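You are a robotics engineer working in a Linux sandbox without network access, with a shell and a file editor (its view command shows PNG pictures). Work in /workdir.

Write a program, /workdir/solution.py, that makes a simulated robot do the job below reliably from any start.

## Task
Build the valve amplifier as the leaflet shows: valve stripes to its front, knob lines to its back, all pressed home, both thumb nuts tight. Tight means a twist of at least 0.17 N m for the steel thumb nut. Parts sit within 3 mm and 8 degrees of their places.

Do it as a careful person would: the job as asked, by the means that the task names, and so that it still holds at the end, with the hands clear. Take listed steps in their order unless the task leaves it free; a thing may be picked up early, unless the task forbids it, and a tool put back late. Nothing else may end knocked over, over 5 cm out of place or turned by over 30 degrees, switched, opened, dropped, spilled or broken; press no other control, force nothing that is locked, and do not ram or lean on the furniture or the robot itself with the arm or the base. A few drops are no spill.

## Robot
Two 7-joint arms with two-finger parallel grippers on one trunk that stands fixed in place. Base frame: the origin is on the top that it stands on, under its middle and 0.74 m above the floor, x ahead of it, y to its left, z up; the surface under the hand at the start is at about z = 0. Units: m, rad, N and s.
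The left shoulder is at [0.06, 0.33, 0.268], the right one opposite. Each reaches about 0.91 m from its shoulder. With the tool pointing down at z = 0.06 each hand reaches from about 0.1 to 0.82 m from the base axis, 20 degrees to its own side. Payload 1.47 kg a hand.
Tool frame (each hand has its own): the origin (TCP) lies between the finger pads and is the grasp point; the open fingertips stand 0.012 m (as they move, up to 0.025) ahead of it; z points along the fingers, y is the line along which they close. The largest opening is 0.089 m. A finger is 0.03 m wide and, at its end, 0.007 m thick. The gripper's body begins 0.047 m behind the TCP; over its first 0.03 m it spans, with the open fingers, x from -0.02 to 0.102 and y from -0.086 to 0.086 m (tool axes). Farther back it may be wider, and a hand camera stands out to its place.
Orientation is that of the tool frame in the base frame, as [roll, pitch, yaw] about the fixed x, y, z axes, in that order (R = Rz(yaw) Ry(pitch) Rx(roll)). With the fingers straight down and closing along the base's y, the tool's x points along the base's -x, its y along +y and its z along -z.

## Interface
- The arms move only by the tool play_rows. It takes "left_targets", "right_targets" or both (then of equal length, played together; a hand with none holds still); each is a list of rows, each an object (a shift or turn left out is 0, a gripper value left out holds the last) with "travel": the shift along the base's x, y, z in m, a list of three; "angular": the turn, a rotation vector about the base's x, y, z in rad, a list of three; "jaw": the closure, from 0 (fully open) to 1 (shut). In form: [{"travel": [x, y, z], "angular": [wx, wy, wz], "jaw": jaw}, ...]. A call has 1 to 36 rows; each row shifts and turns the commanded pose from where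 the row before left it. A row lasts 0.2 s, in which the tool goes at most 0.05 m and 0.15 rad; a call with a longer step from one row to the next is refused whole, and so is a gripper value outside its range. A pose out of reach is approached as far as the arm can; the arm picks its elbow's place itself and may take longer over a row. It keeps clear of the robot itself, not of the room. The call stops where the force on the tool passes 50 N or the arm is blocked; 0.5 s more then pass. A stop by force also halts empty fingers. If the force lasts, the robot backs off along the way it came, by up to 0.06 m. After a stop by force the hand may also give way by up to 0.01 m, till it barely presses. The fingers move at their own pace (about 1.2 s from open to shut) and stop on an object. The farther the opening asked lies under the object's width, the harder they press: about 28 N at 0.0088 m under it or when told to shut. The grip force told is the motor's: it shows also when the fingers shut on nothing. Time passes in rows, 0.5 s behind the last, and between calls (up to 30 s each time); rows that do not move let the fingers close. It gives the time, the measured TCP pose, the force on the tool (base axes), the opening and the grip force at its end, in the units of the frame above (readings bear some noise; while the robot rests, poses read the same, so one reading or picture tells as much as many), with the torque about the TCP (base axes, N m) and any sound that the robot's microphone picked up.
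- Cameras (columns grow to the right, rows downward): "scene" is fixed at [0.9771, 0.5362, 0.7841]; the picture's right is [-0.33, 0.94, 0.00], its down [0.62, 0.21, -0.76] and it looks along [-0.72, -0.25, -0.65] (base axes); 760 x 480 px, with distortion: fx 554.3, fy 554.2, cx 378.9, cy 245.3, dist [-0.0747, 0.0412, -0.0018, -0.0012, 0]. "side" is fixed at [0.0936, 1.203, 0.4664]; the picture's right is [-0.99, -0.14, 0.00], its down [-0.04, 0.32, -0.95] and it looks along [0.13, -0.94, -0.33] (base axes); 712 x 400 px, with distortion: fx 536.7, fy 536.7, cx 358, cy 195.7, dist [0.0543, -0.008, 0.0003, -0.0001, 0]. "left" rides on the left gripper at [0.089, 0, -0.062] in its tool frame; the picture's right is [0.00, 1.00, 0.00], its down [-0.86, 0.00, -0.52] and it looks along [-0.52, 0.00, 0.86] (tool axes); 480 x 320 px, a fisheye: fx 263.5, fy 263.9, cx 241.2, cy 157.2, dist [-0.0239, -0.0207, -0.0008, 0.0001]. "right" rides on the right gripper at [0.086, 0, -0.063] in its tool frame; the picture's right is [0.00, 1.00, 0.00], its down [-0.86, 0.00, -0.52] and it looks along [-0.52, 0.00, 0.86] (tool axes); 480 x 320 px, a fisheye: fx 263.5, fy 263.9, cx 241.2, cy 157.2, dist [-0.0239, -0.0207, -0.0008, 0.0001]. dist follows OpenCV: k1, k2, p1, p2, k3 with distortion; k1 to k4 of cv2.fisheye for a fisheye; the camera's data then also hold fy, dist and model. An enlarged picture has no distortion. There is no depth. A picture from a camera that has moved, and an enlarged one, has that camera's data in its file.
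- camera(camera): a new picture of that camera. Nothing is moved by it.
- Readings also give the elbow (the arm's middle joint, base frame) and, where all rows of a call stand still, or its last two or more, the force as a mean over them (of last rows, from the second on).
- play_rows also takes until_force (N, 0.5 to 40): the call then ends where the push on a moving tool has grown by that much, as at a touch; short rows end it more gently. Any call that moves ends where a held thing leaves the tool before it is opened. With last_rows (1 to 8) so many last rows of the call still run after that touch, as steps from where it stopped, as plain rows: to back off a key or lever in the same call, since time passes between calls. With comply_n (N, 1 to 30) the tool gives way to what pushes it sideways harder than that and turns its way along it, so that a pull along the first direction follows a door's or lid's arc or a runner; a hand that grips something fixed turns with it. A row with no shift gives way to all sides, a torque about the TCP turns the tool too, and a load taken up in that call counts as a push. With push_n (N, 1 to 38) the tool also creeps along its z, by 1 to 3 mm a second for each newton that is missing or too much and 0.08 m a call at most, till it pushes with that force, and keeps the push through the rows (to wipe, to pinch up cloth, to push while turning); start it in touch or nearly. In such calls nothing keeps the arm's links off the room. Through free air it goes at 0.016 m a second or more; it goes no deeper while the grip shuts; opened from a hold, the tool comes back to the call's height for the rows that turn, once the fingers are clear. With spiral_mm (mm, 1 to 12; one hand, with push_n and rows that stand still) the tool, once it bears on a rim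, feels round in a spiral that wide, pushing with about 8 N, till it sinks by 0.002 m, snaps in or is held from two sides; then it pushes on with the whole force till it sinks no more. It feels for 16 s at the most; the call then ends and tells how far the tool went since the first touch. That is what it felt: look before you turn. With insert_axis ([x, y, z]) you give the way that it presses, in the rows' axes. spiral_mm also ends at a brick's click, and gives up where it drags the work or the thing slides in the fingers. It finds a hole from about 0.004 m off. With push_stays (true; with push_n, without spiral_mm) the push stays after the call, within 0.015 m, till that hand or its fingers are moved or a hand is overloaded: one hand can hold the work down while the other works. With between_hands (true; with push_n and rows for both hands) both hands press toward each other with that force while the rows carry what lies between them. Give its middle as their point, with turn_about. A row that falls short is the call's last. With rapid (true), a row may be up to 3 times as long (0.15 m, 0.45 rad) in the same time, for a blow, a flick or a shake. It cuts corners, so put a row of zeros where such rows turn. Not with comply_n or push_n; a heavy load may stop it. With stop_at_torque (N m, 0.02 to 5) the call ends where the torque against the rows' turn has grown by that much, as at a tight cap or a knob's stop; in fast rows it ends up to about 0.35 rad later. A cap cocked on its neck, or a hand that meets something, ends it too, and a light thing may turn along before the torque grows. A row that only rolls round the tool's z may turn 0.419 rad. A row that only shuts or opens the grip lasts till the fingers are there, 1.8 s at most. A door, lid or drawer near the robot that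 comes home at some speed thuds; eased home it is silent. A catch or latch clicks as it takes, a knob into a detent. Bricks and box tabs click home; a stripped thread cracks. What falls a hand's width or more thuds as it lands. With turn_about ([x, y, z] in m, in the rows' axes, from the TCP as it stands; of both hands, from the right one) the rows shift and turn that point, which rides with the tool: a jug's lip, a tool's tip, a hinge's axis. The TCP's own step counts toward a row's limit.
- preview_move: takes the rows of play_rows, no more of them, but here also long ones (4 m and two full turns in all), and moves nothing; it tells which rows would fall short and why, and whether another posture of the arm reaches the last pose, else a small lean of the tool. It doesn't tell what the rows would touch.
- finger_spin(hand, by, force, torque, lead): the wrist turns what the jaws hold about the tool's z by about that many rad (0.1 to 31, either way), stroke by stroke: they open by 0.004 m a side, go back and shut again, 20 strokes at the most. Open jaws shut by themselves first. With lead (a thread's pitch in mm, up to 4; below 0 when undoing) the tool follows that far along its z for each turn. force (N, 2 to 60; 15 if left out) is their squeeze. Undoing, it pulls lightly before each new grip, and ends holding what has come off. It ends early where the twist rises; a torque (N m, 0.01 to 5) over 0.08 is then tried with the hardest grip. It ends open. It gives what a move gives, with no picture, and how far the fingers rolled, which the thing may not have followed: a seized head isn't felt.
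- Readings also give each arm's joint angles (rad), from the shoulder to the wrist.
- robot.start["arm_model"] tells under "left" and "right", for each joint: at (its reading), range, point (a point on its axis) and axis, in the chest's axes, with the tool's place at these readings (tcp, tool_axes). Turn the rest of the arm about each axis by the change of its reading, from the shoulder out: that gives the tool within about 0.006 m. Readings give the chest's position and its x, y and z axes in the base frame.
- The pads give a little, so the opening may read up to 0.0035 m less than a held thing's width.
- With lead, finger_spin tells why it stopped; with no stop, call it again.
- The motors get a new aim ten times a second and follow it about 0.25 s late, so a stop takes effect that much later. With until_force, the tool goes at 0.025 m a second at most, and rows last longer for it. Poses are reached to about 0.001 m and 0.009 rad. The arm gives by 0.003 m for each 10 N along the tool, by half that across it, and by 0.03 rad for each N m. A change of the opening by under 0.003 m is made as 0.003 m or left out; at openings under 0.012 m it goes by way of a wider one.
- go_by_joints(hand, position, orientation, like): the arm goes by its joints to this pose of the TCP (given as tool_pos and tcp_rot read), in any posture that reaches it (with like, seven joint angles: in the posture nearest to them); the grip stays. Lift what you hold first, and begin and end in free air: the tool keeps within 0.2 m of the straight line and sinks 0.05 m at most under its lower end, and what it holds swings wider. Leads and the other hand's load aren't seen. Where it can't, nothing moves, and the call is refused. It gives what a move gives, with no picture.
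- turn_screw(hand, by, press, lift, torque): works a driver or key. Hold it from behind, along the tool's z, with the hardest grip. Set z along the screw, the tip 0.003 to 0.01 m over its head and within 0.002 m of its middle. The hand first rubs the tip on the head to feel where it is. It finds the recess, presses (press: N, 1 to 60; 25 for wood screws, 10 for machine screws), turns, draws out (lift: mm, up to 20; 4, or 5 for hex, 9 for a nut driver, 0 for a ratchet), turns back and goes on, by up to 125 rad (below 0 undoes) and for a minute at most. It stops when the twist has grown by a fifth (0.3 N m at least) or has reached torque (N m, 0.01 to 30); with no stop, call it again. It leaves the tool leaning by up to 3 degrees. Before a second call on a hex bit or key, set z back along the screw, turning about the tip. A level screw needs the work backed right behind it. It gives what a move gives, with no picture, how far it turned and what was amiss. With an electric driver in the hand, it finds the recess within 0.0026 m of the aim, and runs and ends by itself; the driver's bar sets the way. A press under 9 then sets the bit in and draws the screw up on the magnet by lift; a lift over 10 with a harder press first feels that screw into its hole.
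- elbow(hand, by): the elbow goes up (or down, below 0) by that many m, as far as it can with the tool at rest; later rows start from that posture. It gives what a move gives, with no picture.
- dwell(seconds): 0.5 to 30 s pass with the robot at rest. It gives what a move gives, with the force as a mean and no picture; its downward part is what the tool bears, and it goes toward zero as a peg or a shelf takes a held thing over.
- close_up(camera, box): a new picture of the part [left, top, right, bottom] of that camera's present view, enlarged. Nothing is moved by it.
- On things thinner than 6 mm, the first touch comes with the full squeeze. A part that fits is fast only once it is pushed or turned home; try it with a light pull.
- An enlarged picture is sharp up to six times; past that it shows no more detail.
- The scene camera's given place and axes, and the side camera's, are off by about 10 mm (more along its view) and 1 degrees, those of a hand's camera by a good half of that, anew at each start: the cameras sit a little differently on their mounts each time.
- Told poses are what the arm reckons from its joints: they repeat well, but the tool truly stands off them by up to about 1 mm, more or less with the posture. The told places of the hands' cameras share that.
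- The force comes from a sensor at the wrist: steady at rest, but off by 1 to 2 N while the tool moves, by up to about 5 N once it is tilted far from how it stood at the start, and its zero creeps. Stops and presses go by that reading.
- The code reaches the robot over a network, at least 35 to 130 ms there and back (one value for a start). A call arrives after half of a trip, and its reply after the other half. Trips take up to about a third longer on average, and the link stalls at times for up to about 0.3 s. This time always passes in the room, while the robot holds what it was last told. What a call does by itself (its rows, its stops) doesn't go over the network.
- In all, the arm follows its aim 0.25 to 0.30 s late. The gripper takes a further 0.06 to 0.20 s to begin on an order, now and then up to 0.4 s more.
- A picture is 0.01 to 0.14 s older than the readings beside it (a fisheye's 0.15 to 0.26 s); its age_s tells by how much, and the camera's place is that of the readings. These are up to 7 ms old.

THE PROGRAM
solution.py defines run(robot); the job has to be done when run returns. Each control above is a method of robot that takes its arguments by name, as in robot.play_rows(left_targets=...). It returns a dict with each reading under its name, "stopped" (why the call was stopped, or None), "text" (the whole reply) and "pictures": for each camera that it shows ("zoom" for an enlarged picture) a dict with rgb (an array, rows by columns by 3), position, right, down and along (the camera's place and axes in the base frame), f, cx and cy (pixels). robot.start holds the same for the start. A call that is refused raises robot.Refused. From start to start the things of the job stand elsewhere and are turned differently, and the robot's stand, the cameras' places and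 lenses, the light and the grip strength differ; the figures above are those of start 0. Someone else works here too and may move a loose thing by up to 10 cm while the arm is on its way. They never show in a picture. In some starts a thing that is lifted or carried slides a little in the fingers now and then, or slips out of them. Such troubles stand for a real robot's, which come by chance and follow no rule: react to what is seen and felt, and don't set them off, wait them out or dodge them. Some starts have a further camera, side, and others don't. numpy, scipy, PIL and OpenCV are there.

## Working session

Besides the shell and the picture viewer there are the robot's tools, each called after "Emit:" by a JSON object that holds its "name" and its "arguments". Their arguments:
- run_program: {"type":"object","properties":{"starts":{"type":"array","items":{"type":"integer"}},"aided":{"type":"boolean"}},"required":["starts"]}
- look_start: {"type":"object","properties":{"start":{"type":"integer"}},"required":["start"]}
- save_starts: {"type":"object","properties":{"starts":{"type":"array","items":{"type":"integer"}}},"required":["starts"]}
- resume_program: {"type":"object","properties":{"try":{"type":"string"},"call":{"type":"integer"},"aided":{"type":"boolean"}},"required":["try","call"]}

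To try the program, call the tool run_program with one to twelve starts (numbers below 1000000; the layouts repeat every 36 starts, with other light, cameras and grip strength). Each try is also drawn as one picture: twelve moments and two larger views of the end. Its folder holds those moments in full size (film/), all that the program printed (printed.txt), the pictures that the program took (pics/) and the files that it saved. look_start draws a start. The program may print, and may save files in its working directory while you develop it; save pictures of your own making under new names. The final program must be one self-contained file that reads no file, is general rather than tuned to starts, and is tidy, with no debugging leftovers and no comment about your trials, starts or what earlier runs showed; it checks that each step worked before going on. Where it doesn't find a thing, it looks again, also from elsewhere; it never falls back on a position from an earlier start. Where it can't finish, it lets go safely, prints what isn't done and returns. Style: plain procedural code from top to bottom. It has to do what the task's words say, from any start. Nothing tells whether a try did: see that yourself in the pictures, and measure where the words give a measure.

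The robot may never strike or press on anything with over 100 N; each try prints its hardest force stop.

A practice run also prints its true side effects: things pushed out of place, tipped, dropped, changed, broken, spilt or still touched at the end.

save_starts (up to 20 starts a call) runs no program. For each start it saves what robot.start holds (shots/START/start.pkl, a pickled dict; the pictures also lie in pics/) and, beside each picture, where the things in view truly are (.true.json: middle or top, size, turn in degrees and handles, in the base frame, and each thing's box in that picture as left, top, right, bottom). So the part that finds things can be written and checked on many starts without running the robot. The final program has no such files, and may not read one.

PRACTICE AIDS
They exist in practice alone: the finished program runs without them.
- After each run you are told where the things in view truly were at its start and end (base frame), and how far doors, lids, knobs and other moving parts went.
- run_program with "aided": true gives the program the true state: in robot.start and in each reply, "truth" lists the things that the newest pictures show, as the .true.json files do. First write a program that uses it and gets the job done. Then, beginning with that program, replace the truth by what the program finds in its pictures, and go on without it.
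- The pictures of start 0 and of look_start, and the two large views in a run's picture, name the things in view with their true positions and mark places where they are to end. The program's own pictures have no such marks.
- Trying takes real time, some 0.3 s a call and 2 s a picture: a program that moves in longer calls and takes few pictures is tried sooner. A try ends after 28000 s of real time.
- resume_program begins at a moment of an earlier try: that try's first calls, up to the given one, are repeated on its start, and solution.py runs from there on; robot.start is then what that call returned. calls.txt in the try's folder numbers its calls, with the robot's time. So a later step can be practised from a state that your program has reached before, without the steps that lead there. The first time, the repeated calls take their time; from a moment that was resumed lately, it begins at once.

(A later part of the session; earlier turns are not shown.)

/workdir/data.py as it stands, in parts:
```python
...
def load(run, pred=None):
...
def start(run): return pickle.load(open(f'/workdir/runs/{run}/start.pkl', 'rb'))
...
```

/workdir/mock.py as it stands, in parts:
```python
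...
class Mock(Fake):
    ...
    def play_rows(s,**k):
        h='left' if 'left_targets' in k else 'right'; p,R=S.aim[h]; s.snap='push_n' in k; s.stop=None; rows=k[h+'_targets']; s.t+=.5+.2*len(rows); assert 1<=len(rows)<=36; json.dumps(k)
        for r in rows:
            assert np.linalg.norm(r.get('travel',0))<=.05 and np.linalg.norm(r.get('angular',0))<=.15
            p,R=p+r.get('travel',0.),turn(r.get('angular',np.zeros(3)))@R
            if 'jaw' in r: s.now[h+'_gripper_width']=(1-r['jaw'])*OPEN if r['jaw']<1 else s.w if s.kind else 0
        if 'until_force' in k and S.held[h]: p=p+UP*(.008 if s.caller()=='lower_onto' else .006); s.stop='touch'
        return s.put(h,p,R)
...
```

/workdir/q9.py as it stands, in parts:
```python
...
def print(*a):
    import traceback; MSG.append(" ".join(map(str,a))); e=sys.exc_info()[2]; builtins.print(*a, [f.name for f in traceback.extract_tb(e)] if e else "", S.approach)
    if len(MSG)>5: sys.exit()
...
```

Emit:
{"name": "run_program", "arguments": {"starts": [281,282,283,284,285,286,287,288,289,290,291,292]}}

```text
start 281: the program ran to its end; ended at 969 s after 374 calls; force stops 0; side effects: none; picture: runs/030_start281/film.png
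truly, at the start (base frame, m): amplifier chassis middle [0.281, 0.185, 0.085], turned -91.0 degrees; valve shield middle [0.547, 0.574, 0.033], turned 120.0 degrees; valve shield middle [0.435, 0.29, 0.033], turned 135.0 degrees; valve guard middle [0.32, -0.165, 0.031], turned 0.0 degrees; short valve middle [0.215, 0.455, 0.047], turned -65.0 degrees; short valve middle [0.29, 0.545, 0.047], turned -120.0 degrees; tall valve middle [0.215, 0.545, 0.055], turned -80.0 degrees; tall valve middle [0.36, 0.5, 0.055], turned -105.0 degrees; fat valve middle [0.29, 0.455, 0.058], turned -55.0 degrees; cream knob middle [0.22, -0.03, 0.018], turned -60.0 degrees; cream knob middle [0.22, -0.09, 0.018], turned -110.0 degrees; cream knob middle [0.3, -0.03, 0.018], turned -130.0 degrees; red lamp cap middle [0.3, -0.09, 0.018], turned -90.0 degrees; steel thumb nut middle [0.431, -0.015, 0.018], turned 89.0 degrees; steel thumb nut middle [0.42, -0.09, 0.018], turned -90.0 degrees; amplifier leaflet middle [0.587, 0.203, 0.133], turned -88.0 degrees
truly, at the end (base frame, m): amplifier chassis middle [0.281, 0.185, 0.085], turned -91.0 degrees; valve shield middle [0.282, 0.236, 0.085], turned 74.0 degrees; valve shield middle [0.283, 0.29, 0.085], turned 176.0 degrees; valve guard middle [0.282, 0.185, 0.161], turned 89.0 degrees; short valve middle [0.282, 0.289, 0.09], turned -90.0 degrees; short valve middle [0.282, 0.237, 0.09], turned -90.0 degrees; tall valve middle [0.281, 0.133, 0.098], turned -92.0 degrees; tall valve middle [0.281, 0.185, 0.098], turned -91.0 degrees; fat valve middle [0.28, 0.081, 0.101], turned -91.0 degrees; cream knob middle [0.22, 0.237, 0.064], turned -90.0 degrees; cream knob middle [0.219, 0.184, 0.064], turned -91.0 degrees; cream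 knob middle [0.22, 0.29, 0.064], turned -91.0 degrees; red lamp cap middle [0.218, 0.107, 0.064], turned -80.0 degrees; steel thumb nut middle [0.283, 0.33, 0.166], turned 110.0 degrees; steel thumb nut middle [0.28, 0.04, 0.166], turned -112.0 degrees; yellow synth plug middle [0.27, 0.726, 0.007], turned -90.0 degrees
The amplifier is built.

start 282: the program ran to its end; ended at 958 s after 367 calls; force stops 0; side effects: none; picture: runs/030_start282/film.png
truly, at the start (base frame, m): amplifier chassis middle [0.278, 0.191, 0.085], turned -90.0 degrees; valve shield middle [0.399, 0.431, 0.042], turned -172.0 degrees; valve shield middle [0.338, 0.605, 0.042], turned 93.0 degrees; valve guard middle [0.317, -0.151, 0.031], turned -1.0 degrees; short valve middle [0.21, 0.473, 0.047], turned -63.0 degrees; short valve middle [0.281, 0.565, 0.047], turned -118.0 degrees; tall valve middle [0.206, 0.563, 0.055], turned -78.0 degrees; tall valve middle [0.353, 0.523, 0.055], turned -103.0 degrees; fat valve middle [0.284, 0.475, 0.058], turned -53.0 degrees; cream knob middle [0.219, -0.015, 0.018], turned -61.0 degrees; cream knob middle [0.209, -0.092, 0.018], turned 143.0 degrees; cream knob middle [0.299, -0.016, 0.018], turned -131.0 degrees; red lamp cap middle [0.298, -0.076, 0.018], turned -91.0 degrees; steel thumb nut middle [0.437, -0.022, 0.018], turned -159.0 degrees; steel thumb nut middle [0.418, -0.078, 0.018], turned -91.0 degrees; valve board middle [0.313, 0.521, 0.011], turned -88.0 degrees
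truly, at the end (base frame, m): amplifier chassis middle [0.278, 0.191, 0.085], turned -90.0 degrees; valve shield middle [0.278, 0.294, 0.085], turned 159.0 degrees; valve shield middle [0.278, 0.242, 0.085], turned 22.0 degrees; valve guard middle [0.279, 0.191, 0.161], turned 90.0 degrees; short valve middle [0.279, 0.295, 0.09], turned -92.0 degrees; short valve middle [0.278, 0.243, 0.09], turned -89.0 degrees; tall valve middle [0.278, 0.139, 0.098], turned -92.0 degrees; tall valve middle [0.278, 0.191, 0.098], turned -91.0 degrees; fat valve middle [0.278, 0.087, 0.101], turned -90.0 degrees; cream knob middle [0.216, 0.243, 0.064], turned -90.0 degrees; cream knob middle [0.216, 0.19, 0.064], turned -91.0 degrees; cream knob middle [0.217, 0.296, 0.064], turned -90.0 degrees; red lamp cap middle [0.216, 0.113, 0.064], turned -84.0 degrees; steel thumb nut middle [0.279, 0.336, 0.166], turned -143.0 degrees; steel thumb nut middle [0.277, 0.046, 0.166], turned -110.0 degrees; yellow synth plug middle [0.27, 0.726, 0.007], turned -90.0 degrees
The amplifier is built.

start 283: the program ran to its end; ended at 946 s after 368 calls; force stops 0; side effects: none; picture: runs/030_start283/film.png
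truly, at the start (base frame, m): amplifier chassis middle [0.273, 0.209, 0.085], turned -92.0 degrees; valve shield middle [0.424, 0.297, 0.033], turned -43.0 degrees; valve shield middle [0.434, 0.102, 0.033], turned -178.0 degrees; valve guard middle [0.32, -0.165, 0.031], turned 0.0 degrees; short valve middle [0.215, 0.455, 0.047], turned -65.0 degrees; short valve middle [0.29, 0.545, 0.047], turned -120.0 degrees; tall valve middle [0.215, 0.545, 0.055], turned -80.0 degrees; tall valve middle [0.36, 0.5, 0.055], turned -105.0 degrees; fat valve middle [0.29, 0.455, 0.058], turned -55.0 degrees; cream knob middle [0.22, -0.03, 0.018], turned -60.0 degrees; cream knob middle [0.22, -0.09, 0.018], turned -110.0 degrees; cream knob middle [0.3, -0.03, 0.018], turned -130.0 degrees; red lamp cap middle [0.3, -0.09, 0.018], turned -90.0 degrees; steel thumb nut middle [0.429, -0.015, 0.018], turned 89.0 degrees; steel thumb nut middle [0.42, -0.09, 0.018], turned -90.0 degrees; amplifier leaflet middle [0.581, 0.18, 0.133], turned -90.0 degrees
truly, at the end (base frame, m): amplifier chassis middle [0.273, 0.209, 0.085], turned -92.0 degrees; valve shield middle [0.278, 0.312, 0.085], turned 26.0 degrees; valve shield middle [0.276, 0.261, 0.085], turned -161.0 degrees; valve guard middle [0.274, 0.209, 0.161], turned 88.0 degrees; short valve middle [0.277, 0.313, 0.09], turned -93.0 degrees; short valve middle [0.275, 0.261, 0.09], turned -91.0 degrees; tall valve middle [0.272, 0.157, 0.098], turned -92.0 degrees; tall valve middle [0.273, 0.209, 0.098], turned -90.0 degrees; fat valve middle [0.27, 0.105, 0.101], turned -93.0 degrees; cream knob middle [0.213, 0.263, 0.064], turned -91.0 degrees; cream knob middle [0.211, 0.21, 0.064], turned -92.0 degrees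; cream knob middle [0.215, 0.316, 0.064], turned -92.0 degrees; red lamp cap middle [0.209, 0.133, 0.064], turned -78.0 degrees; steel thumb nut middle [0.278, 0.354, 0.166], turned 115.0 degrees; steel thumb nut middle [0.269, 0.064, 0.166], turned -108.0 degrees; yellow synth plug middle [0.27, 0.726, 0.007], turned -90.0 degrees
The amplifier is built.

start 284: the program ran to its end; ended at 955 s after 373 calls; force stops 0; side effects: none; picture: runs/030_start284/film.png
truly, at the start (base frame, m): amplifier chassis middle [0.297, 0.19, 0.085], turned -87.0 degrees; valve shield middle [0.413, 0.572, 0.042], turned -124.0 degrees; valve shield middle [0.435, 0.406, 0.042], turned 24.0 degrees; valve guard middle [0.316, -0.166, 0.031], turned 4.0 degrees; short valve middle [0.211, 0.45, 0.047], turned -66.0 degrees; short valve middle [0.288, 0.539, 0.047], turned -121.0 degrees; tall valve middle [0.213, 0.54, 0.055], turned -81.0 degrees; tall valve middle [0.357, 0.493, 0.055], turned -106.0 degrees; fat valve middle [0.286, 0.449, 0.058], turned -56.0 degrees; cream knob middle [0.206, -0.039, 0.018], turned -56.0 degrees; cream knob middle [0.225, -0.112, 0.018], turned -106.0 degrees; cream knob middle [0.286, -0.033, 0.018], turned -126.0 degrees; red lamp cap middle [0.29, -0.093, 0.018], turned -86.0 degrees; steel thumb nut middle [0.406, -0.024, 0.018], turned -86.0 degrees; steel thumb nut middle [0.431, -0.096, 0.018], turned -180.0 degrees; knob board middle [0.311, -0.106, 0.013], turned -86.0 degrees
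truly, at the end (base frame, m): amplifier chassis middle [0.297, 0.19, 0.085], turned -87.0 degrees; valve shield middle [0.295, 0.242, 0.085], turned 176.0 degrees; valve shield middle [0.294, 0.293, 0.085], turned 3.0 degrees; valve guard middle [0.297, 0.189, 0.161], turned 92.0 degrees; short valve middle [0.292, 0.294, 0.09], turned -89.0 degrees; short valve middle [0.294, 0.242, 0.09], turned -86.0 degrees; tall valve middle [0.299, 0.138, 0.098], turned -89.0 degrees; tall valve middle [0.297, 0.19, 0.098], turned -86.0 degrees; fat valve middle [0.302, 0.086, 0.101], turned -87.0 degrees; cream knob middle [0.233, 0.239, 0.064], turned -87.0 degrees; cream knob middle [0.235, 0.186, 0.064], turned -87.0 degrees; cream knob middle [0.23, 0.292, 0.064], turned -87.0 degrees; red lamp cap middle [0.239, 0.109, 0.064], turned -76.0 degrees; steel thumb nut middle [0.29, 0.335, 0.166], turned -60.0 degrees; steel thumb nut middle [0.304, 0.045, 0.166], turned 158.0 degrees; red synth plug middle [0.27, 0.655, 0.007], turned -90.0 degrees
The amplifier is built.

start 285: the program ran to its end; ended at 986 s after 380 calls; force stops 0; side effects: none; picture: runs/030_start285/film.png
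truly, at the start (base frame, m): amplifier chassis middle [0.306, 0.203, 0.085], turned -75.0 degrees; valve shield middle [0.38, 0.435, 0.042], turned -117.0 degrees; valve shield middle [0.542, 0.468, 0.033], turned -77.0 degrees; valve guard middle [0.32, -0.165, 0.031], turned 0.0 degrees; short valve middle [0.208, 0.465, 0.047], turned -66.0 degrees; short valve middle [0.284, 0.553, 0.047], turned -121.0 degrees; tall valve middle [0.209, 0.555, 0.055], turned -81.0 degrees; tall valve middle [0.354, 0.507, 0.055], turned -106.0 degrees; fat valve middle [0.283, 0.463, 0.058], turned -56.0 degrees; cream knob middle [0.22, -0.03, 0.018], turned -60.0 degrees; cream knob middle [0.22, -0.09, 0.018], turned -110.0 degrees; cream knob middle [0.3, -0.03, 0.018], turned -130.0 degrees; red lamp cap middle [0.3, -0.09, 0.018], turned -90.0 degrees; steel thumb nut middle [0.435, -0.036, 0.018], turned -100.0 degrees; steel thumb nut middle [0.42, -0.09, 0.018], turned -90.0 degrees; amplifier leaflet middle [0.597, 0.204, 0.133], turned -85.0 degrees
truly, at the end (base frame, m): amplifier chassis middle [0.306, 0.203, 0.085], turned -75.0 degrees; valve shield middle [0.279, 0.303, 0.085], turned -147.0 degrees; valve shield middle [0.292, 0.253, 0.085], turned -107.0 degrees; valve guard middle [0.306, 0.202, 0.161], turned 105.0 degrees; short valve middle [0.279, 0.303, 0.09], turned -75.0 degrees; short valve middle [0.292, 0.253, 0.09], turned -74.0 degrees; tall valve middle [0.319, 0.153, 0.098], turned -75.0 degrees; tall valve middle [0.306, 0.203, 0.098], turned -76.0 degrees; fat valve middle [0.333, 0.102, 0.101], turned -76.0 degrees; cream knob middle [0.232, 0.237, 0.064], turned -75.0 degrees; cream knob middle [0.246, 0.186, 0.064], turned -74.0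 degrees; cream knob middle [0.218, 0.288, 0.064], turned -76.0 degrees; red lamp cap middle [0.266, 0.111, 0.064], turned -81.0 degrees; steel thumb nut middle [0.268, 0.343, 0.166], turned -76.0 degrees; steel thumb nut middle [0.343, 0.063, 0.166], turned -95.0 degrees; yellow synth plug middle [0.27, 0.726, 0.007], turned -90.0 degrees
The amplifier is built.

start 286: the program ran to its end; ended at 1232 s after 459 calls; force stops 0; side effects: none; picture: runs/030_start286/film.png
truly, at the start (base frame, m): amplifier chassis middle [0.259, 0.195, 0.085], turned -91.0 degrees; valve shield middle [0.446, 0.458, 0.042], turned 45.0 degrees; valve shield middle [0.466, 0.345, 0.019], turned 4.0 degrees; valve guard middle [0.32, -0.165, 0.031], turned 0.0 degrees; short valve middle [0.21, 0.441, 0.047], turned -66.0 degrees; short valve middle [0.286, 0.531, 0.047], turned -121.0 degrees; tall valve middle [0.211, 0.531, 0.055], turned -81.0 degrees; tall valve middle [0.355, 0.485, 0.055], turned -106.0 degrees; fat valve middle [0.285, 0.441, 0.058], turned -56.0 degrees; cream knob middle [0.239, -0.033, 0.018], turned 137.0 degrees; cream knob middle [0.22, -0.09, 0.018], turned -110.0 degrees; cream knob middle [0.3, -0.03, 0.018], turned -130.0 degrees; red lamp cap middle [0.3, -0.09, 0.018], turned -90.0 degrees; steel thumb nut middle [0.436, -0.031, 0.018], turned 37.0 degrees; steel thumb nut middle [0.42, -0.09, 0.018], turned -90.0 degrees; amplifier leaflet middle [0.58, 0.2, 0.133], turned -90.0 degrees
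truly, at the end (base frame, m): amplifier chassis middle [0.259, 0.195, 0.085], turned -91.0 degrees; valve shield middle [0.261, 0.298, 0.085], turned 15.0 degrees; valve shield middle [0.26, 0.247, 0.085], turned -66.0 degrees; valve guard middle [0.259, 0.194, 0.161], turned 89.0 degrees; short valve middle [0.26, 0.299, 0.09], turned -91.0 degrees; short valve middle [0.26, 0.247, 0.09], turned -91.0 degrees; tall valve middle [0.258, 0.143, 0.098], turned -90.0 degrees; tall valve middle [0.259, 0.195, 0.098], turned -91.0 degrees; fat valve middle [0.258, 0.091, 0.101], turned -89.0 degrees; cream knob middle [0.198, 0.301, 0.064], turned -91.0 degrees; cream knob middle [0.197, 0.195, 0.064], turned -91.0 degrees; cream knob middle [0.198, 0.248, 0.064], turned -90.0 degrees; red lamp cap middle [0.196, 0.118, 0.064], turned -94.0 degrees; steel thumb nut middle [0.261, 0.34, 0.166], turned 63.0 degrees; steel thumb nut middle [0.257, 0.05, 0.166], turned -123.0 degrees; yellow synth plug middle [0.27, 0.726, 0.007], turned -90.0 degrees
GAIN knob: the part does not go down onto its seat
GAIN knob: the part does not go down onto its seat
GAIN knob: the part does not go down onto its seat
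The amplifier is built.

start 287: the program ran to its end; ended at 1094 s after 420 calls; force stops 0; side effects: none; picture: runs/030_start287/film.png
truly, at the start (base frame, m): amplifier chassis middle [0.268, 0.187, 0.085], turned -88.0 degrees; valve shield middle [0.335, 0.667, 0.023], turned 178.0 degrees; valve shield middle [0.458, 0.297, 0.033], turned 173.0 degrees; valve guard middle [0.32, -0.165, 0.031], turned 0.0 degrees; short valve middle [0.215, 0.455, 0.047], turned -65.0 degrees; short valve middle [0.29, 0.545, 0.047], turned -120.0 degrees; tall valve middle [0.215, 0.545, 0.055], turned -80.0 degrees; tall valve middle [0.36, 0.5, 0.055], turned -105.0 degrees; fat valve middle [0.29, 0.455, 0.058], turned -55.0 degrees; cream knob middle [0.204, -0.043, 0.018], turned -72.0 degrees; cream knob middle [0.22, -0.09, 0.018], turned -110.0 degrees; cream knob middle [0.3, -0.03, 0.018], turned -130.0 degrees; red lamp cap middle [0.3, -0.09, 0.018], turned -90.0 degrees; steel thumb nut middle [0.42, -0.03, 0.018], turned -90.0 degrees; steel thumb nut middle [0.42, -0.09, 0.018], turned -90.0 degrees; knob board middle [0.32, -0.105, 0.013], turned -90.0 degrees
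truly, at the end (base frame, m): amplifier chassis middle [0.268, 0.187, 0.085], turned -88.0 degrees; valve shield middle [0.268, 0.238, 0.085], turned -64.0 degrees; valve shield middle [0.265, 0.291, 0.085], turned 163.0 degrees; valve guard middle [0.27, 0.186, 0.161], turned 92.0 degrees; short valve middle [0.266, 0.291, 0.09], turned -89.0 degrees; short valve middle [0.267, 0.239, 0.09], turned -88.0 degrees; tall valve middle [0.27, 0.135, 0.098], turned -89.0 degrees; tall valve middle [0.268, 0.187, 0.098], turned -89.0 degrees; fat valve middle [0.271, 0.083, 0.101], turned -89.0 degrees; cream knob middle [0.205, 0.237, 0.064], turned -87.0 degrees; cream knob middle [0.207, 0.184, 0.064], turned -88.0 degrees; cream knob middle [0.204, 0.29, 0.064], turned -89.0 degrees; red lamp cap middle [0.209, 0.107, 0.064], turned -86.0 degrees; steel thumb nut middle [0.265, 0.332, 0.166], turned -63.0 degrees; steel thumb nut middle [0.272, 0.042, 0.166], turned -107.0 degrees; yellow synth plug middle [0.27, 0.727, 0.007], turned -90.0 degrees
The amplifier is built.

start 288: the program ran to its end; ended at 949 s after 368 calls; force stops 0; side effects: none; picture: runs/030_start288/film.png
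truly, at the start (base frame, m): amplifier chassis middle [0.275, 0.218, 0.085], turned -88.0 degrees; valve shield middle [0.424, 0.598, 0.042], turned -110.0 degrees; valve shield middle [0.427, 0.25, 0.033], turned 56.0 degrees; valve guard middle [0.32, -0.165, 0.031], turned 0.0 degrees; short valve middle [0.209, 0.458, 0.047], turned -64.0 degrees; short valve middle [0.282, 0.549, 0.047], turned -119.0 degrees; tall valve middle [0.207, 0.548, 0.055], turned -79.0 degrees; tall valve middle [0.353, 0.506, 0.055], turned -104.0 degrees; fat valve middle [0.284, 0.459, 0.058], turned -54.0 degrees; cream knob middle [0.22, -0.03, 0.018], turned -60.0 degrees; cream knob middle [0.22, -0.09, 0.018], turned -110.0 degrees; cream knob middle [0.3, -0.03, 0.018], turned -130.0 degrees; red lamp cap middle [0.3, -0.09, 0.018], turned -90.0 degrees; steel thumb nut middle [0.42, -0.03, 0.018], turned -90.0 degrees; steel thumb nut middle [0.42, -0.09, 0.018], turned -90.0 degrees; yellow synth plug middle [0.27, 0.726, 0.007], turned -90.0 degrees
truly, at the end (base frame, m): amplifier chassis middle [0.275, 0.218, 0.085], turned -88.0 degrees; valve shield middle [0.272, 0.27, 0.085], turned -163.0 degrees; valve shield middle [0.27, 0.321, 0.085], turned 16.0 degrees; valve guard middle [0.276, 0.218, 0.161], turned 93.0 degrees; short valve middle [0.27, 0.322, 0.09], turned -89.0 degrees; short valve middle [0.273, 0.27, 0.09], turned -87.0 degrees; tall valve middle [0.277, 0.166, 0.098], turned -89.0 degrees; tall valve middle [0.275, 0.218, 0.098], turned -89.0 degrees; fat valve middle [0.279, 0.114, 0.101], turned -88.0 degrees; cream knob middle [0.211, 0.268, 0.064], turned -87.0 degrees; cream knob middle [0.213, 0.215, 0.064], turned -87.0 degrees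; cream knob middle [0.208, 0.32, 0.064], turned -88.0 degrees; red lamp cap middle [0.216, 0.138, 0.064], turned -80.0 degrees; steel thumb nut middle [0.269, 0.363, 0.166], turned -64.0 degrees; steel thumb nut middle [0.281, 0.073, 0.166], turned -121.0 degrees; yellow synth plug middle [0.27, 0.726, 0.007], turned -90.0 degrees
The amplifier is built.

start 289: the program ran to its end; ended at 975 s after 390 calls; force stops 0; side effects: none; picture: runs/030_start289/film.png
truly, at the start (base frame, m): amplifier chassis middle [0.279, 0.208, 0.085], turned -100.0 degrees; valve shield middle [0.392, 0.591, 0.042], turned -49.0 degrees; valve shield middle [0.533, 0.504, 0.033], turned 15.0 degrees; valve guard middle [0.32, -0.165, 0.031], turned 0.0 degrees; short valve middle [0.215, 0.455, 0.047], turned -65.0 degrees; short valve middle [0.29, 0.545, 0.047], turned -120.0 degrees; tall valve middle [0.215, 0.545, 0.055], turned -80.0 degrees; tall valve middle [0.36, 0.5, 0.055], turned -105.0 degrees; fat valve middle [0.29, 0.455, 0.058], turned -55.0 degrees; cream knob middle [0.22, -0.03, 0.018], turned -60.0 degrees; cream knob middle [0.22, -0.09, 0.018], turned -110.0 degrees; cream knob middle [0.3, -0.03, 0.018], turned -130.0 degrees; red lamp cap middle [0.3, -0.09, 0.018], turned -90.0 degrees; steel thumb nut middle [0.42, -0.03, 0.018], turned -90.0 degrees; steel thumb nut middle [0.42, -0.09, 0.018], turned -90.0 degrees; knob board middle [0.32, -0.105, 0.013], turned -90.0 degrees
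truly, at the end (base frame, m): amplifier chassis middle [0.279, 0.208, 0.085], turned -100.0 degrees; valve shield middle [0.288, 0.26, 0.085], turned -109.0 degrees; valve shield middle [0.297, 0.31, 0.085], turned -15.0 degrees; valve guard middle [0.278, 0.209, 0.161], turned 80.0 degrees; short valve middle [0.297, 0.311, 0.09], turned -99.0 degrees; short valve middle [0.288, 0.259, 0.09], turned -99.0 degrees; tall valve middle [0.27, 0.157, 0.098], turned -101.0 degrees; tall valve middle [0.279, 0.208, 0.098], turned -101.0 degrees; fat valve middle [0.262, 0.106, 0.101], turned -99.0 degrees; cream knob middle [0.236, 0.322, 0.064], turned -100.0 degrees; cream knob middle [0.227, 0.27, 0.064], turned -100.0 degrees; cream knob middle [0.218, 0.218, 0.064], turned -99.0 degrees; red lamp cap middle [0.205, 0.142, 0.064], turned -77.0 degrees; steel thumb nut middle [0.304, 0.351, 0.166], turned -62.0 degrees; steel thumb nut middle [0.255, 0.065, 0.166], turned -111.0 degrees; yellow synth plug middle [0.27, 0.726, 0.007], turned -90.0 degrees
GAIN knob: the knob is not where it was
The amplifier is built.

start 290: the program ran to its end; ended at 1098 s after 413 calls; force stops 0; side effects: none; picture: runs/030_start290/film.png
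truly, at the start (base frame, m): amplifier chassis middle [0.304, 0.204, 0.085], turned -91.0 degrees; valve shield middle [0.511, 0.518, 0.019], turned 89.0 degrees; valve shield middle [0.444, 0.326, 0.033], turned -165.0 degrees; valve guard middle [0.315, -0.152, 0.031], turned 2.0 degrees; short valve middle [0.215, 0.455, 0.047], turned -65.0 degrees; short valve middle [0.29, 0.545, 0.047], turned -120.0 degrees; tall valve middle [0.215, 0.545, 0.055], turned -80.0 degrees; tall valve middle [0.36, 0.5, 0.055], turned -105.0 degrees; fat valve middle [0.29, 0.455, 0.058], turned -55.0 degrees; cream knob middle [0.21, -0.021, 0.018], turned -58.0 degrees; cream knob middle [0.208, -0.099, 0.018], turned -152.0 degrees; cream knob middle [0.29, -0.018, 0.018], turned -128.0 degrees; red lamp cap middle [0.292, -0.078, 0.018], turned -88.0 degrees; steel thumb nut middle [0.41, -0.014, 0.018], turned -88.0 degrees; steel thumb nut middle [0.412, -0.074, 0.018], turned -88.0 degrees; knob board middle [0.312, -0.092, 0.013], turned -88.0 degrees
truly, at the end (base frame, m): amplifier chassis middle [0.304, 0.204, 0.085], turned -91.0 degrees; valve shield middle [0.305, 0.255, 0.085], turned -16.0 degrees; valve shield middle [0.305, 0.308, 0.085], turned -124.0 degrees; valve guard middle [0.305, 0.203, 0.161], turned 89.0 degrees; short valve middle [0.305, 0.308, 0.09], turned -89.0 degrees; short valve middle [0.304, 0.256, 0.09], turned -90.0 degrees; tall valve middle [0.303, 0.152, 0.098], turned -91.0 degrees; tall valve middle [0.304, 0.204, 0.098], turned -92.0 degrees; fat valve middle [0.303, 0.1, 0.101], turned -90.0 degrees; cream knob middle [0.242, 0.257, 0.064], turned -91.0 degrees; cream knob middle [0.242, 0.204, 0.064], turned -90.0 degrees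; cream knob middle [0.243, 0.31, 0.064], turned -91.0 degrees; red lamp cap middle [0.241, 0.127, 0.064], turned -83.0 degrees; steel thumb nut middle [0.305, 0.349, 0.166], turned -63.0 degrees; steel thumb nut middle [0.303, 0.059, 0.166], turned -108.0 degrees; yellow synth plug middle [0.27, 0.726, 0.007], turned -90.0 degrees
The amplifier is built.

start 291: the program ran to its end; ended at 1009 s after 388 calls; force stops 0; side effects: none; picture: runs/030_start291/film.png
truly, at the start (base frame, m): amplifier chassis middle [0.314, 0.19, 0.085], turned -81.0 degrees; valve shield middle [0.462, 0.575, 0.042], turned -76.0 degrees; valve shield middle [0.439, 0.427, 0.042], turned -114.0 degrees; valve guard middle [0.37, -0.165, 0.031], turned 0.0 degrees; short valve middle [0.265, 0.455, 0.047], turned -65.0 degrees; short valve middle [0.34, 0.545, 0.047], turned -120.0 degrees; tall valve middle [0.265, 0.545, 0.055], turned -80.0 degrees; tall valve middle [0.41, 0.5, 0.055], turned -105.0 degrees; fat valve middle [0.34, 0.455, 0.058], turned -55.0 degrees; cream knob middle [0.27, -0.03, 0.018], turned -60.0 degrees; cream knob middle [0.252, -0.11, 0.018], turned 14.0 degrees; cream knob middle [0.35, -0.03, 0.018], turned -130.0 degrees; red lamp cap middle [0.35, -0.09, 0.018], turned -90.0 degrees; steel thumb nut middle [0.47, -0.03, 0.018], turned -90.0 degrees; steel thumb nut middle [0.47, -0.09, 0.018], turned -90.0 degrees; red synth plug middle [0.32, 0.68, 0.007], turned -90.0 degrees
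truly, at the end (base frame, m): amplifier chassis middle [0.314, 0.19, 0.085], turned -81.0 degrees; valve shield middle [0.306, 0.241, 0.085], turned -126.0 degrees; valve shield middle [0.298, 0.292, 0.085], turned -134.0 degrees; valve guard middle [0.315, 0.189, 0.161], turned 99.0 degrees; short valve middle [0.298, 0.293, 0.09], turned -82.0 degrees; short valve middle [0.306, 0.241, 0.09], turned -78.0 degrees; tall valve middle [0.321, 0.139, 0.098], turned -82.0 degrees; tall valve middle [0.314, 0.19, 0.098], turned -81.0 degrees; fat valve middle [0.329, 0.087, 0.101], turned -80.0 degrees; cream knob middle [0.236, 0.284, 0.064], turned -81.0 degrees; cream knob middle [0.252, 0.18, 0.064], turned -81.0 degrees; cream knob middle [0.244, 0.232, 0.064], turned -81.0 degrees; red lamp cap middle [0.264, 0.104, 0.064], turned -93.0 degrees; steel thumb nut middle [0.292, 0.333, 0.166], turned -73.0 degrees; steel thumb nut middle [0.336, 0.047, 0.166], turned -114.0 degrees; yellow synth plug middle [0.32, 0.726, 0.007], turned -90.0 degrees
lamp cap: the cap is not where it was
The amplifier is built.

start 292: the program ran to its end; ended at 1085 s after 415 calls; force stops 0; side effects: none; picture: runs/030_start292/film.png
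truly, at the start (base frame, m): amplifier chassis middle [0.281, 0.214, 0.085], turned -95.0 degrees; valve shield middle [0.387, 0.568, 0.042], turned 88.0 degrees; valve shield middle [0.507, 0.511, 0.019], turned -93.0 degrees; valve guard middle [0.315, -0.168, 0.031], turned 0.0 degrees; short valve middle [0.209, 0.451, 0.047], turned -65.0 degrees; short valve middle [0.285, 0.54, 0.047], turned -120.0 degrees; tall valve middle [0.21, 0.541, 0.055], turned -80.0 degrees; tall valve middle [0.355, 0.495, 0.055], turned -105.0 degrees; fat valve middle [0.284, 0.45, 0.058], turned -55.0 degrees; cream knob middle [0.216, -0.033, 0.018], turned -60.0 degrees; cream knob middle [0.215, -0.093, 0.018], turned -110.0 degrees; cream knob middle [0.296, -0.033, 0.018], turned -130.0 degrees; red lamp cap middle [0.295, -0.093, 0.018], turned -90.0 degrees; steel thumb nut middle [0.401, -0.019, 0.018], turned -126.0 degrees; steel thumb nut middle [0.399, -0.103, 0.018], turned 4.0 degrees; valve board middle [0.315, 0.495, 0.011], turned -90.0 degrees
truly, at the end (base frame, m): amplifier chassis middle [0.281, 0.214, 0.085], turned -95.0 degrees; valve shield middle [0.29, 0.318, 0.085], turned 18.0 degrees; valve shield middle [0.286, 0.267, 0.085], turned 101.0 degrees; valve guard middle [0.282, 0.214, 0.161], turned 85.0 degrees; short valve middle [0.29, 0.318, 0.09], turned -96.0 degrees; short valve middle [0.286, 0.266, 0.09], turned -92.0 degrees; tall valve middle [0.276, 0.163, 0.098], turned -96.0 degrees; tall valve middle [0.281, 0.214, 0.098], turned -96.0 degrees; fat valve middle [0.272, 0.111, 0.101], turned -95.0 degrees; cream knob middle [0.224, 0.272, 0.064], turned -95.0 degrees; cream knob middle [0.219, 0.219, 0.064], turned -95.0 degrees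; cream knob middle [0.229, 0.325, 0.064], turned -95.0 degrees; red lamp cap middle [0.212, 0.142, 0.064], turned -80.0 degrees; steel thumb nut middle [0.294, 0.359, 0.166], turned -99.0 degrees; steel thumb nut middle [0.268, 0.07, 0.166], turned -16.0 degrees; yellow synth plug middle [0.27, 0.727, 0.007], turned -90.0 degrees
first shield: the shield is not where it was
The amplifier is built.
```

```bash
cd /workdir; sed -n 60,175p runs/030_start286/calls.txt | cut -c1-200; cat ps.py
```

```text
60 106.7 s close_up
61 119.5 s play_rows
62 119.6 s close_up
63 122.0 s close_up
64 124.3 s close_up
65 128.6 s go_by_joints
66 130.1 s play_rows
67 130.2 s close_up
68 132.3 s close_up
69 134.7 s close_up
70 143.2 s play_rows
71 143.4 s close_up
72 148.5 s go_by_joints
73 150.0 s play_rows
74 150.1 s close_up
75 155.0 s play_rows
76 155.1 s close_up
77 167.1 s play_rows
78 167.2 s close_up
79 169.5 s play_rows
80 171.7 s go_by_joints
81 173.2 s play_rows
82 173.3 s close_up
83 174.8 s close_up
84 180.0 s play_rows
85 180.1 s close_up
86 183.3 s close_up
87 189.1 s play_rows
88 189.2 s close_up
89 193.4 s play_rows
90 193.5 s close_up
91 217.0 s play_rows
92 217.1 s close_up
93 225.7 s play_rows
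94 225.8 s close_up
95 232.3 s play_rows
96 235.4 s play_rows
97 236.9 s play_rows
98 237.9 s play_rows
99 239.0 s play_rows
100 245.6 s play_rows
101 245.7 s close_up
102 246.0 s close_up
103 247.8 s play_rows
104 251.7 s play_rows
105 251.8 s close_up
106 253.6 s play_rows
107 254.9 s play_rows
108 257.4 s play_rows
109 257.5 s close_up
110 257.8 s close_up
111 259.6 s play_rows
112 263.5 s play_rows
113 263.6 s close_up
114 265.5 s play_rows
115 266.7 s play_rows
116 269.2 s play_rows
117 269.4 s close_up
118 269.7 s close_up
119 271.6 s play_rows
120 275.5 s play_rows
121 275.7 s close_up
122 277.5 s play_rows
123 278.8 s play_rows
124 298.0 s play_rows
125 298.1 s close_up
126 300.2 s play_rows
127 303.6 s play_rows
128 304.9 s play_rows
129 306.8 s play_rows
130 309.0 s play_rows
131 309.1 s close_up
132 312.9 s play_rows
133 316.0 s play_rows
134 317.5 s play_rows
135 318.6 s play_rows
136 319.6 s play_rows
137 324.4 s play_rows
138 324.5 s close_up
139 324.8 s close_up
140 326.6 s play_rows
141 329.3 s play_rows
142 329.4 s close_up
143 333.0 s play_rows
144 333.1 s close_up
145 335.5 s play_rows
146 337.6 s play_rows
147 338.7 s play_rows
148 339.8 s play_rows
149 339.9 s close_up
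150 340.1 s close_up
151 345.4 s play_rows
152 345.6 s close_up
153 350.4 s play_rows
154 353.5 s play_rows
155 355.1 s play_rows
156 356.2 s play_rows
157 357.3 s play_rows
158 361.8 s play_rows
159 361.9 s close_up
160 362.2 s close_up
161 364.0 s play_rows
162 367.0 s play_rows
163 367.1 s close_up
164 369.6 s play_rows
165 371.3 s play_rows
166 372.3 s play_rows
167 373.4 s play_rows
168 373.6 s close_up
169 373.8 s close_up
170 378.5 s play_rows
171 378.6 s close_up
172 382.0 s play_rows
173 385.1 s play_rows
174 386.6 s play_rows
175 387.9 s play_rows
"""ps.py RUN from to [cols width] : sheet of a run's own pictures"""
import sys,glob,os,cv2
from data import sheet
def pics(run,a,b):
    fs=[f for f in sorted(glob.glob(f'/workdir/runs/{run}/pics/*.png')) if a<=int(os.path.basename(f).split('_')[0])<=b]
    return [cv2.imread(f)[...,::-1] for f in fs],[run[-3:]+' '+os.path.basename(f)[:-4] for f in fs]
I,L=[],[]
args=sys.argv[1:]
while len(args)>=3:
    i,l=pics(args[0],int(args[1]),int(args[2])); I+=i; L+=l; args=args[3:]
sheet(I,6,220,labels=L)
```

View /workdir/runs/030_start286/film.png

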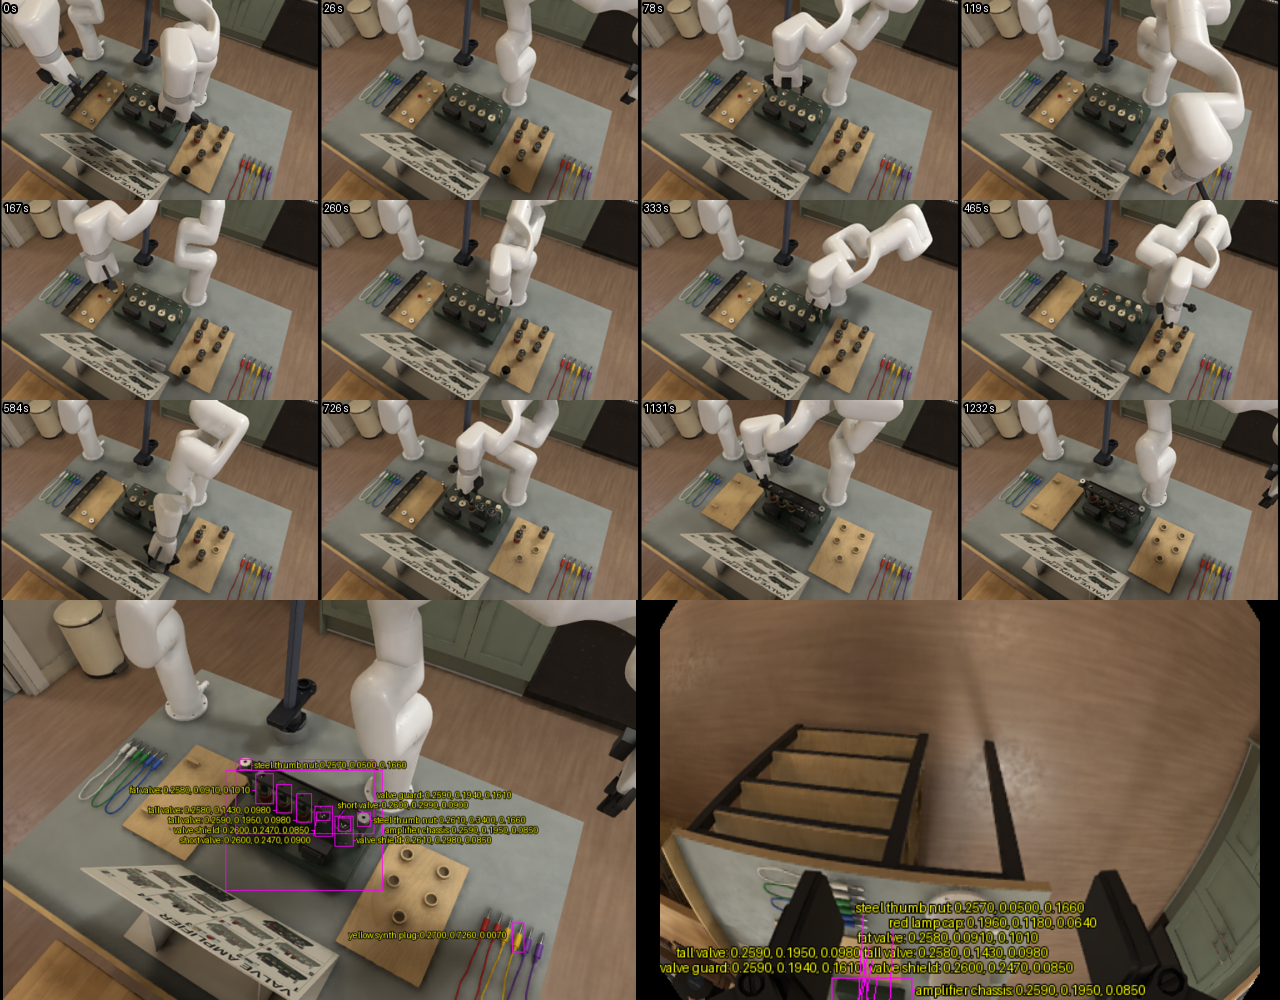

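```bash
cd /workdir; python ps.py 030_start286 90 143; cat runs/030_start286/printed.txt | head; ls runs/030_start286/ runs/030_start286/pics | head -20
```

```text
GAIN knob: the part does not go down onto its seat
GAIN knob: the part does not go down onto its seat
GAIN knob: the part does not go down onto its seat
The amplifier is built.
runs/030_start286/:
calls.txt
film
film.png
pics
printed.txt
solution.py

runs/030_start286/pics:
000_left.json
000_left.png
000_right.json
000_right.png
000_scene.json
000_scene.png
000_side.json
000_side.png
006_left.json
006_left.png
007_zoom.json
```

View /workdir/v/a.png

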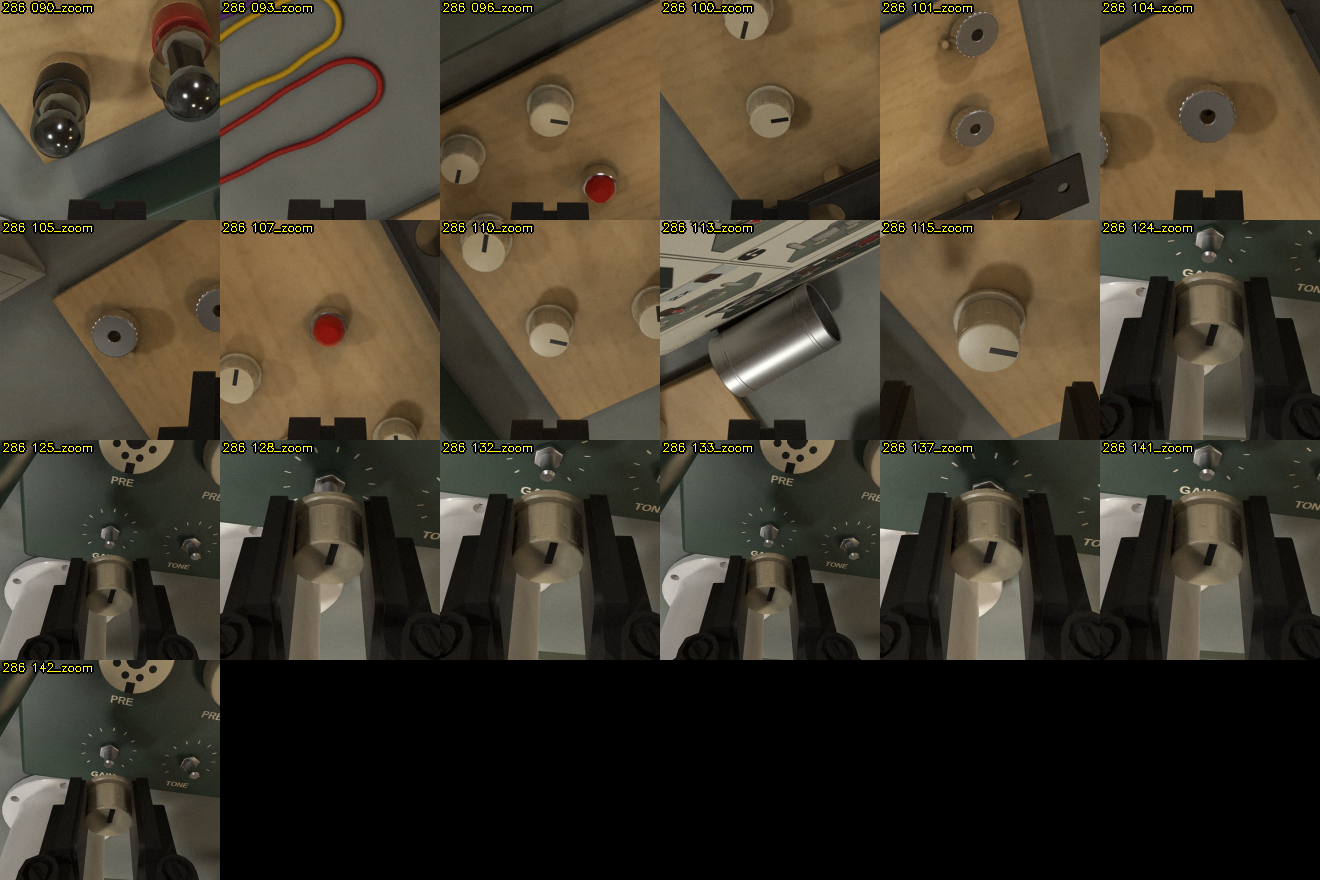

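```bash
cd /workdir; python - <<'EOF'
import json,glob,numpy as np
from scipy.spatial.transform import Rotation as Ro
d='runs/030_start286/pics/'
s=json.load(open(d+'000_left.json')); print(s.keys())
for f in sorted(glob.glob(d+'*.json')):
    n=int(f.split('/')[-1].split('_')[0])
    if 114<=n<=200:
        j=json.load(open(f))
        print(f.split('/')[-1],np.round(j['position'],4),np.round(j['right'],3),np.round(j['along'],3))
EOF
python ps.py 030_start286 143 200
```

```text
dict_keys(['position', 'right', 'down', 'along', 'f', 'cx', 'cy', 'fy', 'dist', 'model', 'age_s'])
115_zoom.json [ 0.319  -0.0814  0.1306] [-0.514 -0.858 -0.002] [-0.526  0.316 -0.789]
124_zoom.json [0.2928 0.3157 0.168 ] [ 0.157 -0.988  0.   ] [-0.606 -0.097 -0.79 ]
125_zoom.json [0.2928 0.3156 0.168 ] [ 0.157 -0.988  0.   ] [-0.606 -0.097 -0.79 ]
128_zoom.json [0.2925 0.3172 0.1511] [ 0.172 -0.985  0.003] [-0.608 -0.109 -0.786]
132_zoom.json [0.2941 0.3166 0.1678] [ 0.172 -0.985 -0.005] [-0.611 -0.103 -0.785]
133_zoom.json [0.2942 0.3166 0.1678] [ 0.172 -0.985 -0.005] [-0.611 -0.103 -0.785]
137_zoom.json [0.2943 0.3167 0.147 ] [ 0.172 -0.985 -0.005] [-0.611 -0.103 -0.785]
141_zoom.json [0.294  0.3171 0.1671] [ 0.164 -0.986  0.007] [-0.616 -0.108 -0.78 ]
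142_zoom.json [0.294  0.3171 0.1672] [ 0.164 -0.986  0.007] [-0.616 -0.108 -0.78 ]
146_zoom.json [0.295  0.3163 0.1467] [ 0.165 -0.986  0.003] [-0.613 -0.105 -0.783]
151_zoom.json [ 0.3099 -0.1003  0.129 ] [-0.687 -0.727  0.002] [-0.457  0.43  -0.779]
157_zoom.json [ 0.3069 -0.0991  0.1342] [-0.696 -0.718  0.002] [-0.446  0.43  -0.785]
165_zoom.json [0.2928 0.2977 0.1681] [-0.023 -1.    -0.001] [-0.62   0.015 -0.784]
166_zoom.json [0.2928 0.2977 0.1682] [-0.023 -1.    -0.001] [-0.62   0.015 -0.784]
169_zoom.json [0.2951 0.2975 0.1454] [-0.023 -1.    -0.002] [-0.621  0.016 -0.784]
172_zoom.json [0.2953 0.2976 0.1361] [-0.024 -1.    -0.   ] [-0.624  0.015 -0.782]
177_zoom.json [0.2944 0.2982 0.166 ] [-0.021 -1.     0.   ] [-0.625  0.013 -0.781]
178_zoom.json [0.2944 0.2982 0.166 ] [-0.021 -1.     0.   ] [-0.625  0.013 -0.781]
180_zoom.json [ 0.3927 -0.0499  0.1316] [-0.192 -0.982 -0.001] [-0.606  0.119 -0.787]
188_zoom.json [0.2906 0.2285 0.1666] [-0.192 -0.981 -0.001] [-0.609  0.12  -0.784]
189_zoom.json [0.2907 0.2285 0.1667] [-0.192 -0.981 -0.001] [-0.609  0.12  -0.784]
192_zoom.json [0.2923 0.2276 0.1356] [-0.202 -0.979 -0.001] [-0.61   0.127 -0.782]
198_zoom.json [0.2922 0.2279 0.1652] [-0.201 -0.98   0.001] [-0.614  0.125 -0.779]
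199_zoom.json [0.2921 0.2278 0.1652] [-0.201 -0.98   0.001] [-0.614  0.126 -0.779]
```

View /workdir/v/a.png

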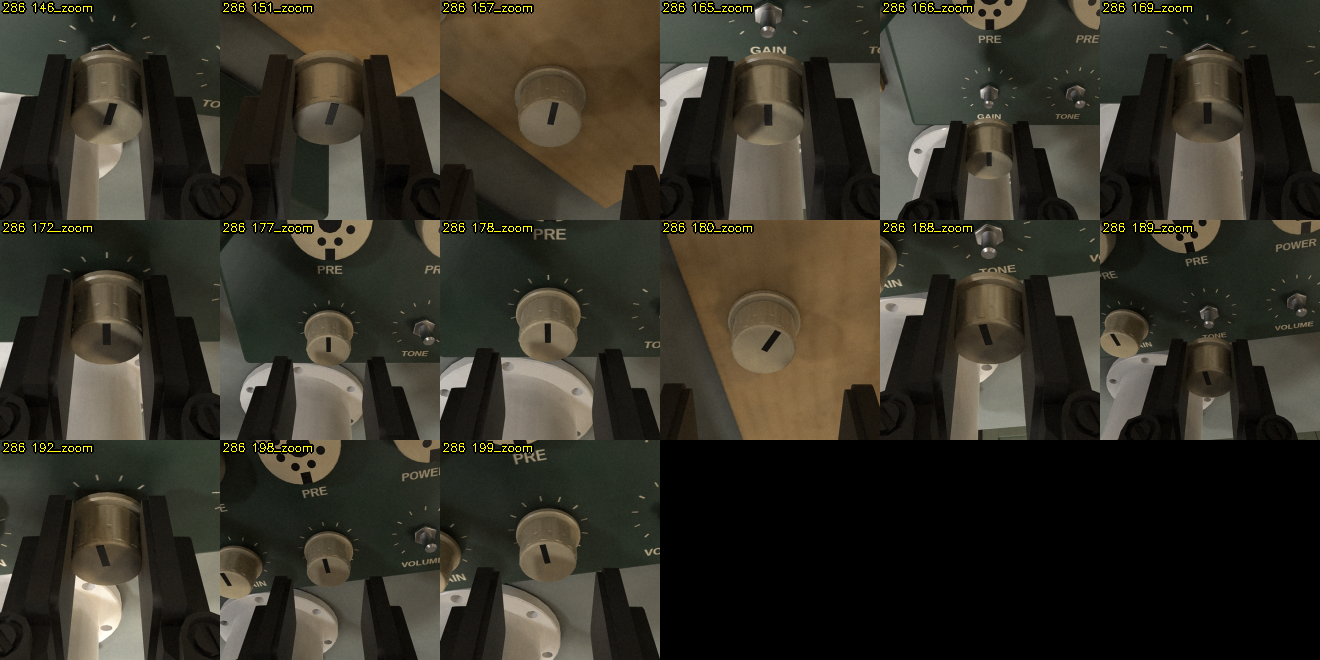

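```bash
cd /workdir; cat > solution.py <<'EOF'
import numpy as np
def show(tag, r):
    print(tag, r.get('left_tool_pos'), r.get('left_joint angles'), r.get('left_elbow'), [l for l in r['text'].split('\n') if not l.startswith(('left_', 'right_', 'chest', 'time_s'))])
def run(robot):
    print(robot.start['arm_model']['left']['range'] if 'arm_model' in robot.start else None)
    show('start', robot.start)
    rows = [{'travel': [0, 0, -0.002]}] * 12
    r = robot.preview_move(left_targets=rows); print(r['text'])
    show('down', robot.play_rows(left_targets=rows, until_force=3))
    show('up', robot.play_rows(left_targets=[{'travel': [0, 0, 0.01]}] * 2))
    for by in (-0.03, -0.05):
        show('elbow', robot.elbow(hand='left', by=by))
        r = robot.preview_move(left_targets=[{'travel': [0, 0, -0.004]}] * 12); print(r['text'])
EOF
```

```text
(no output)
```

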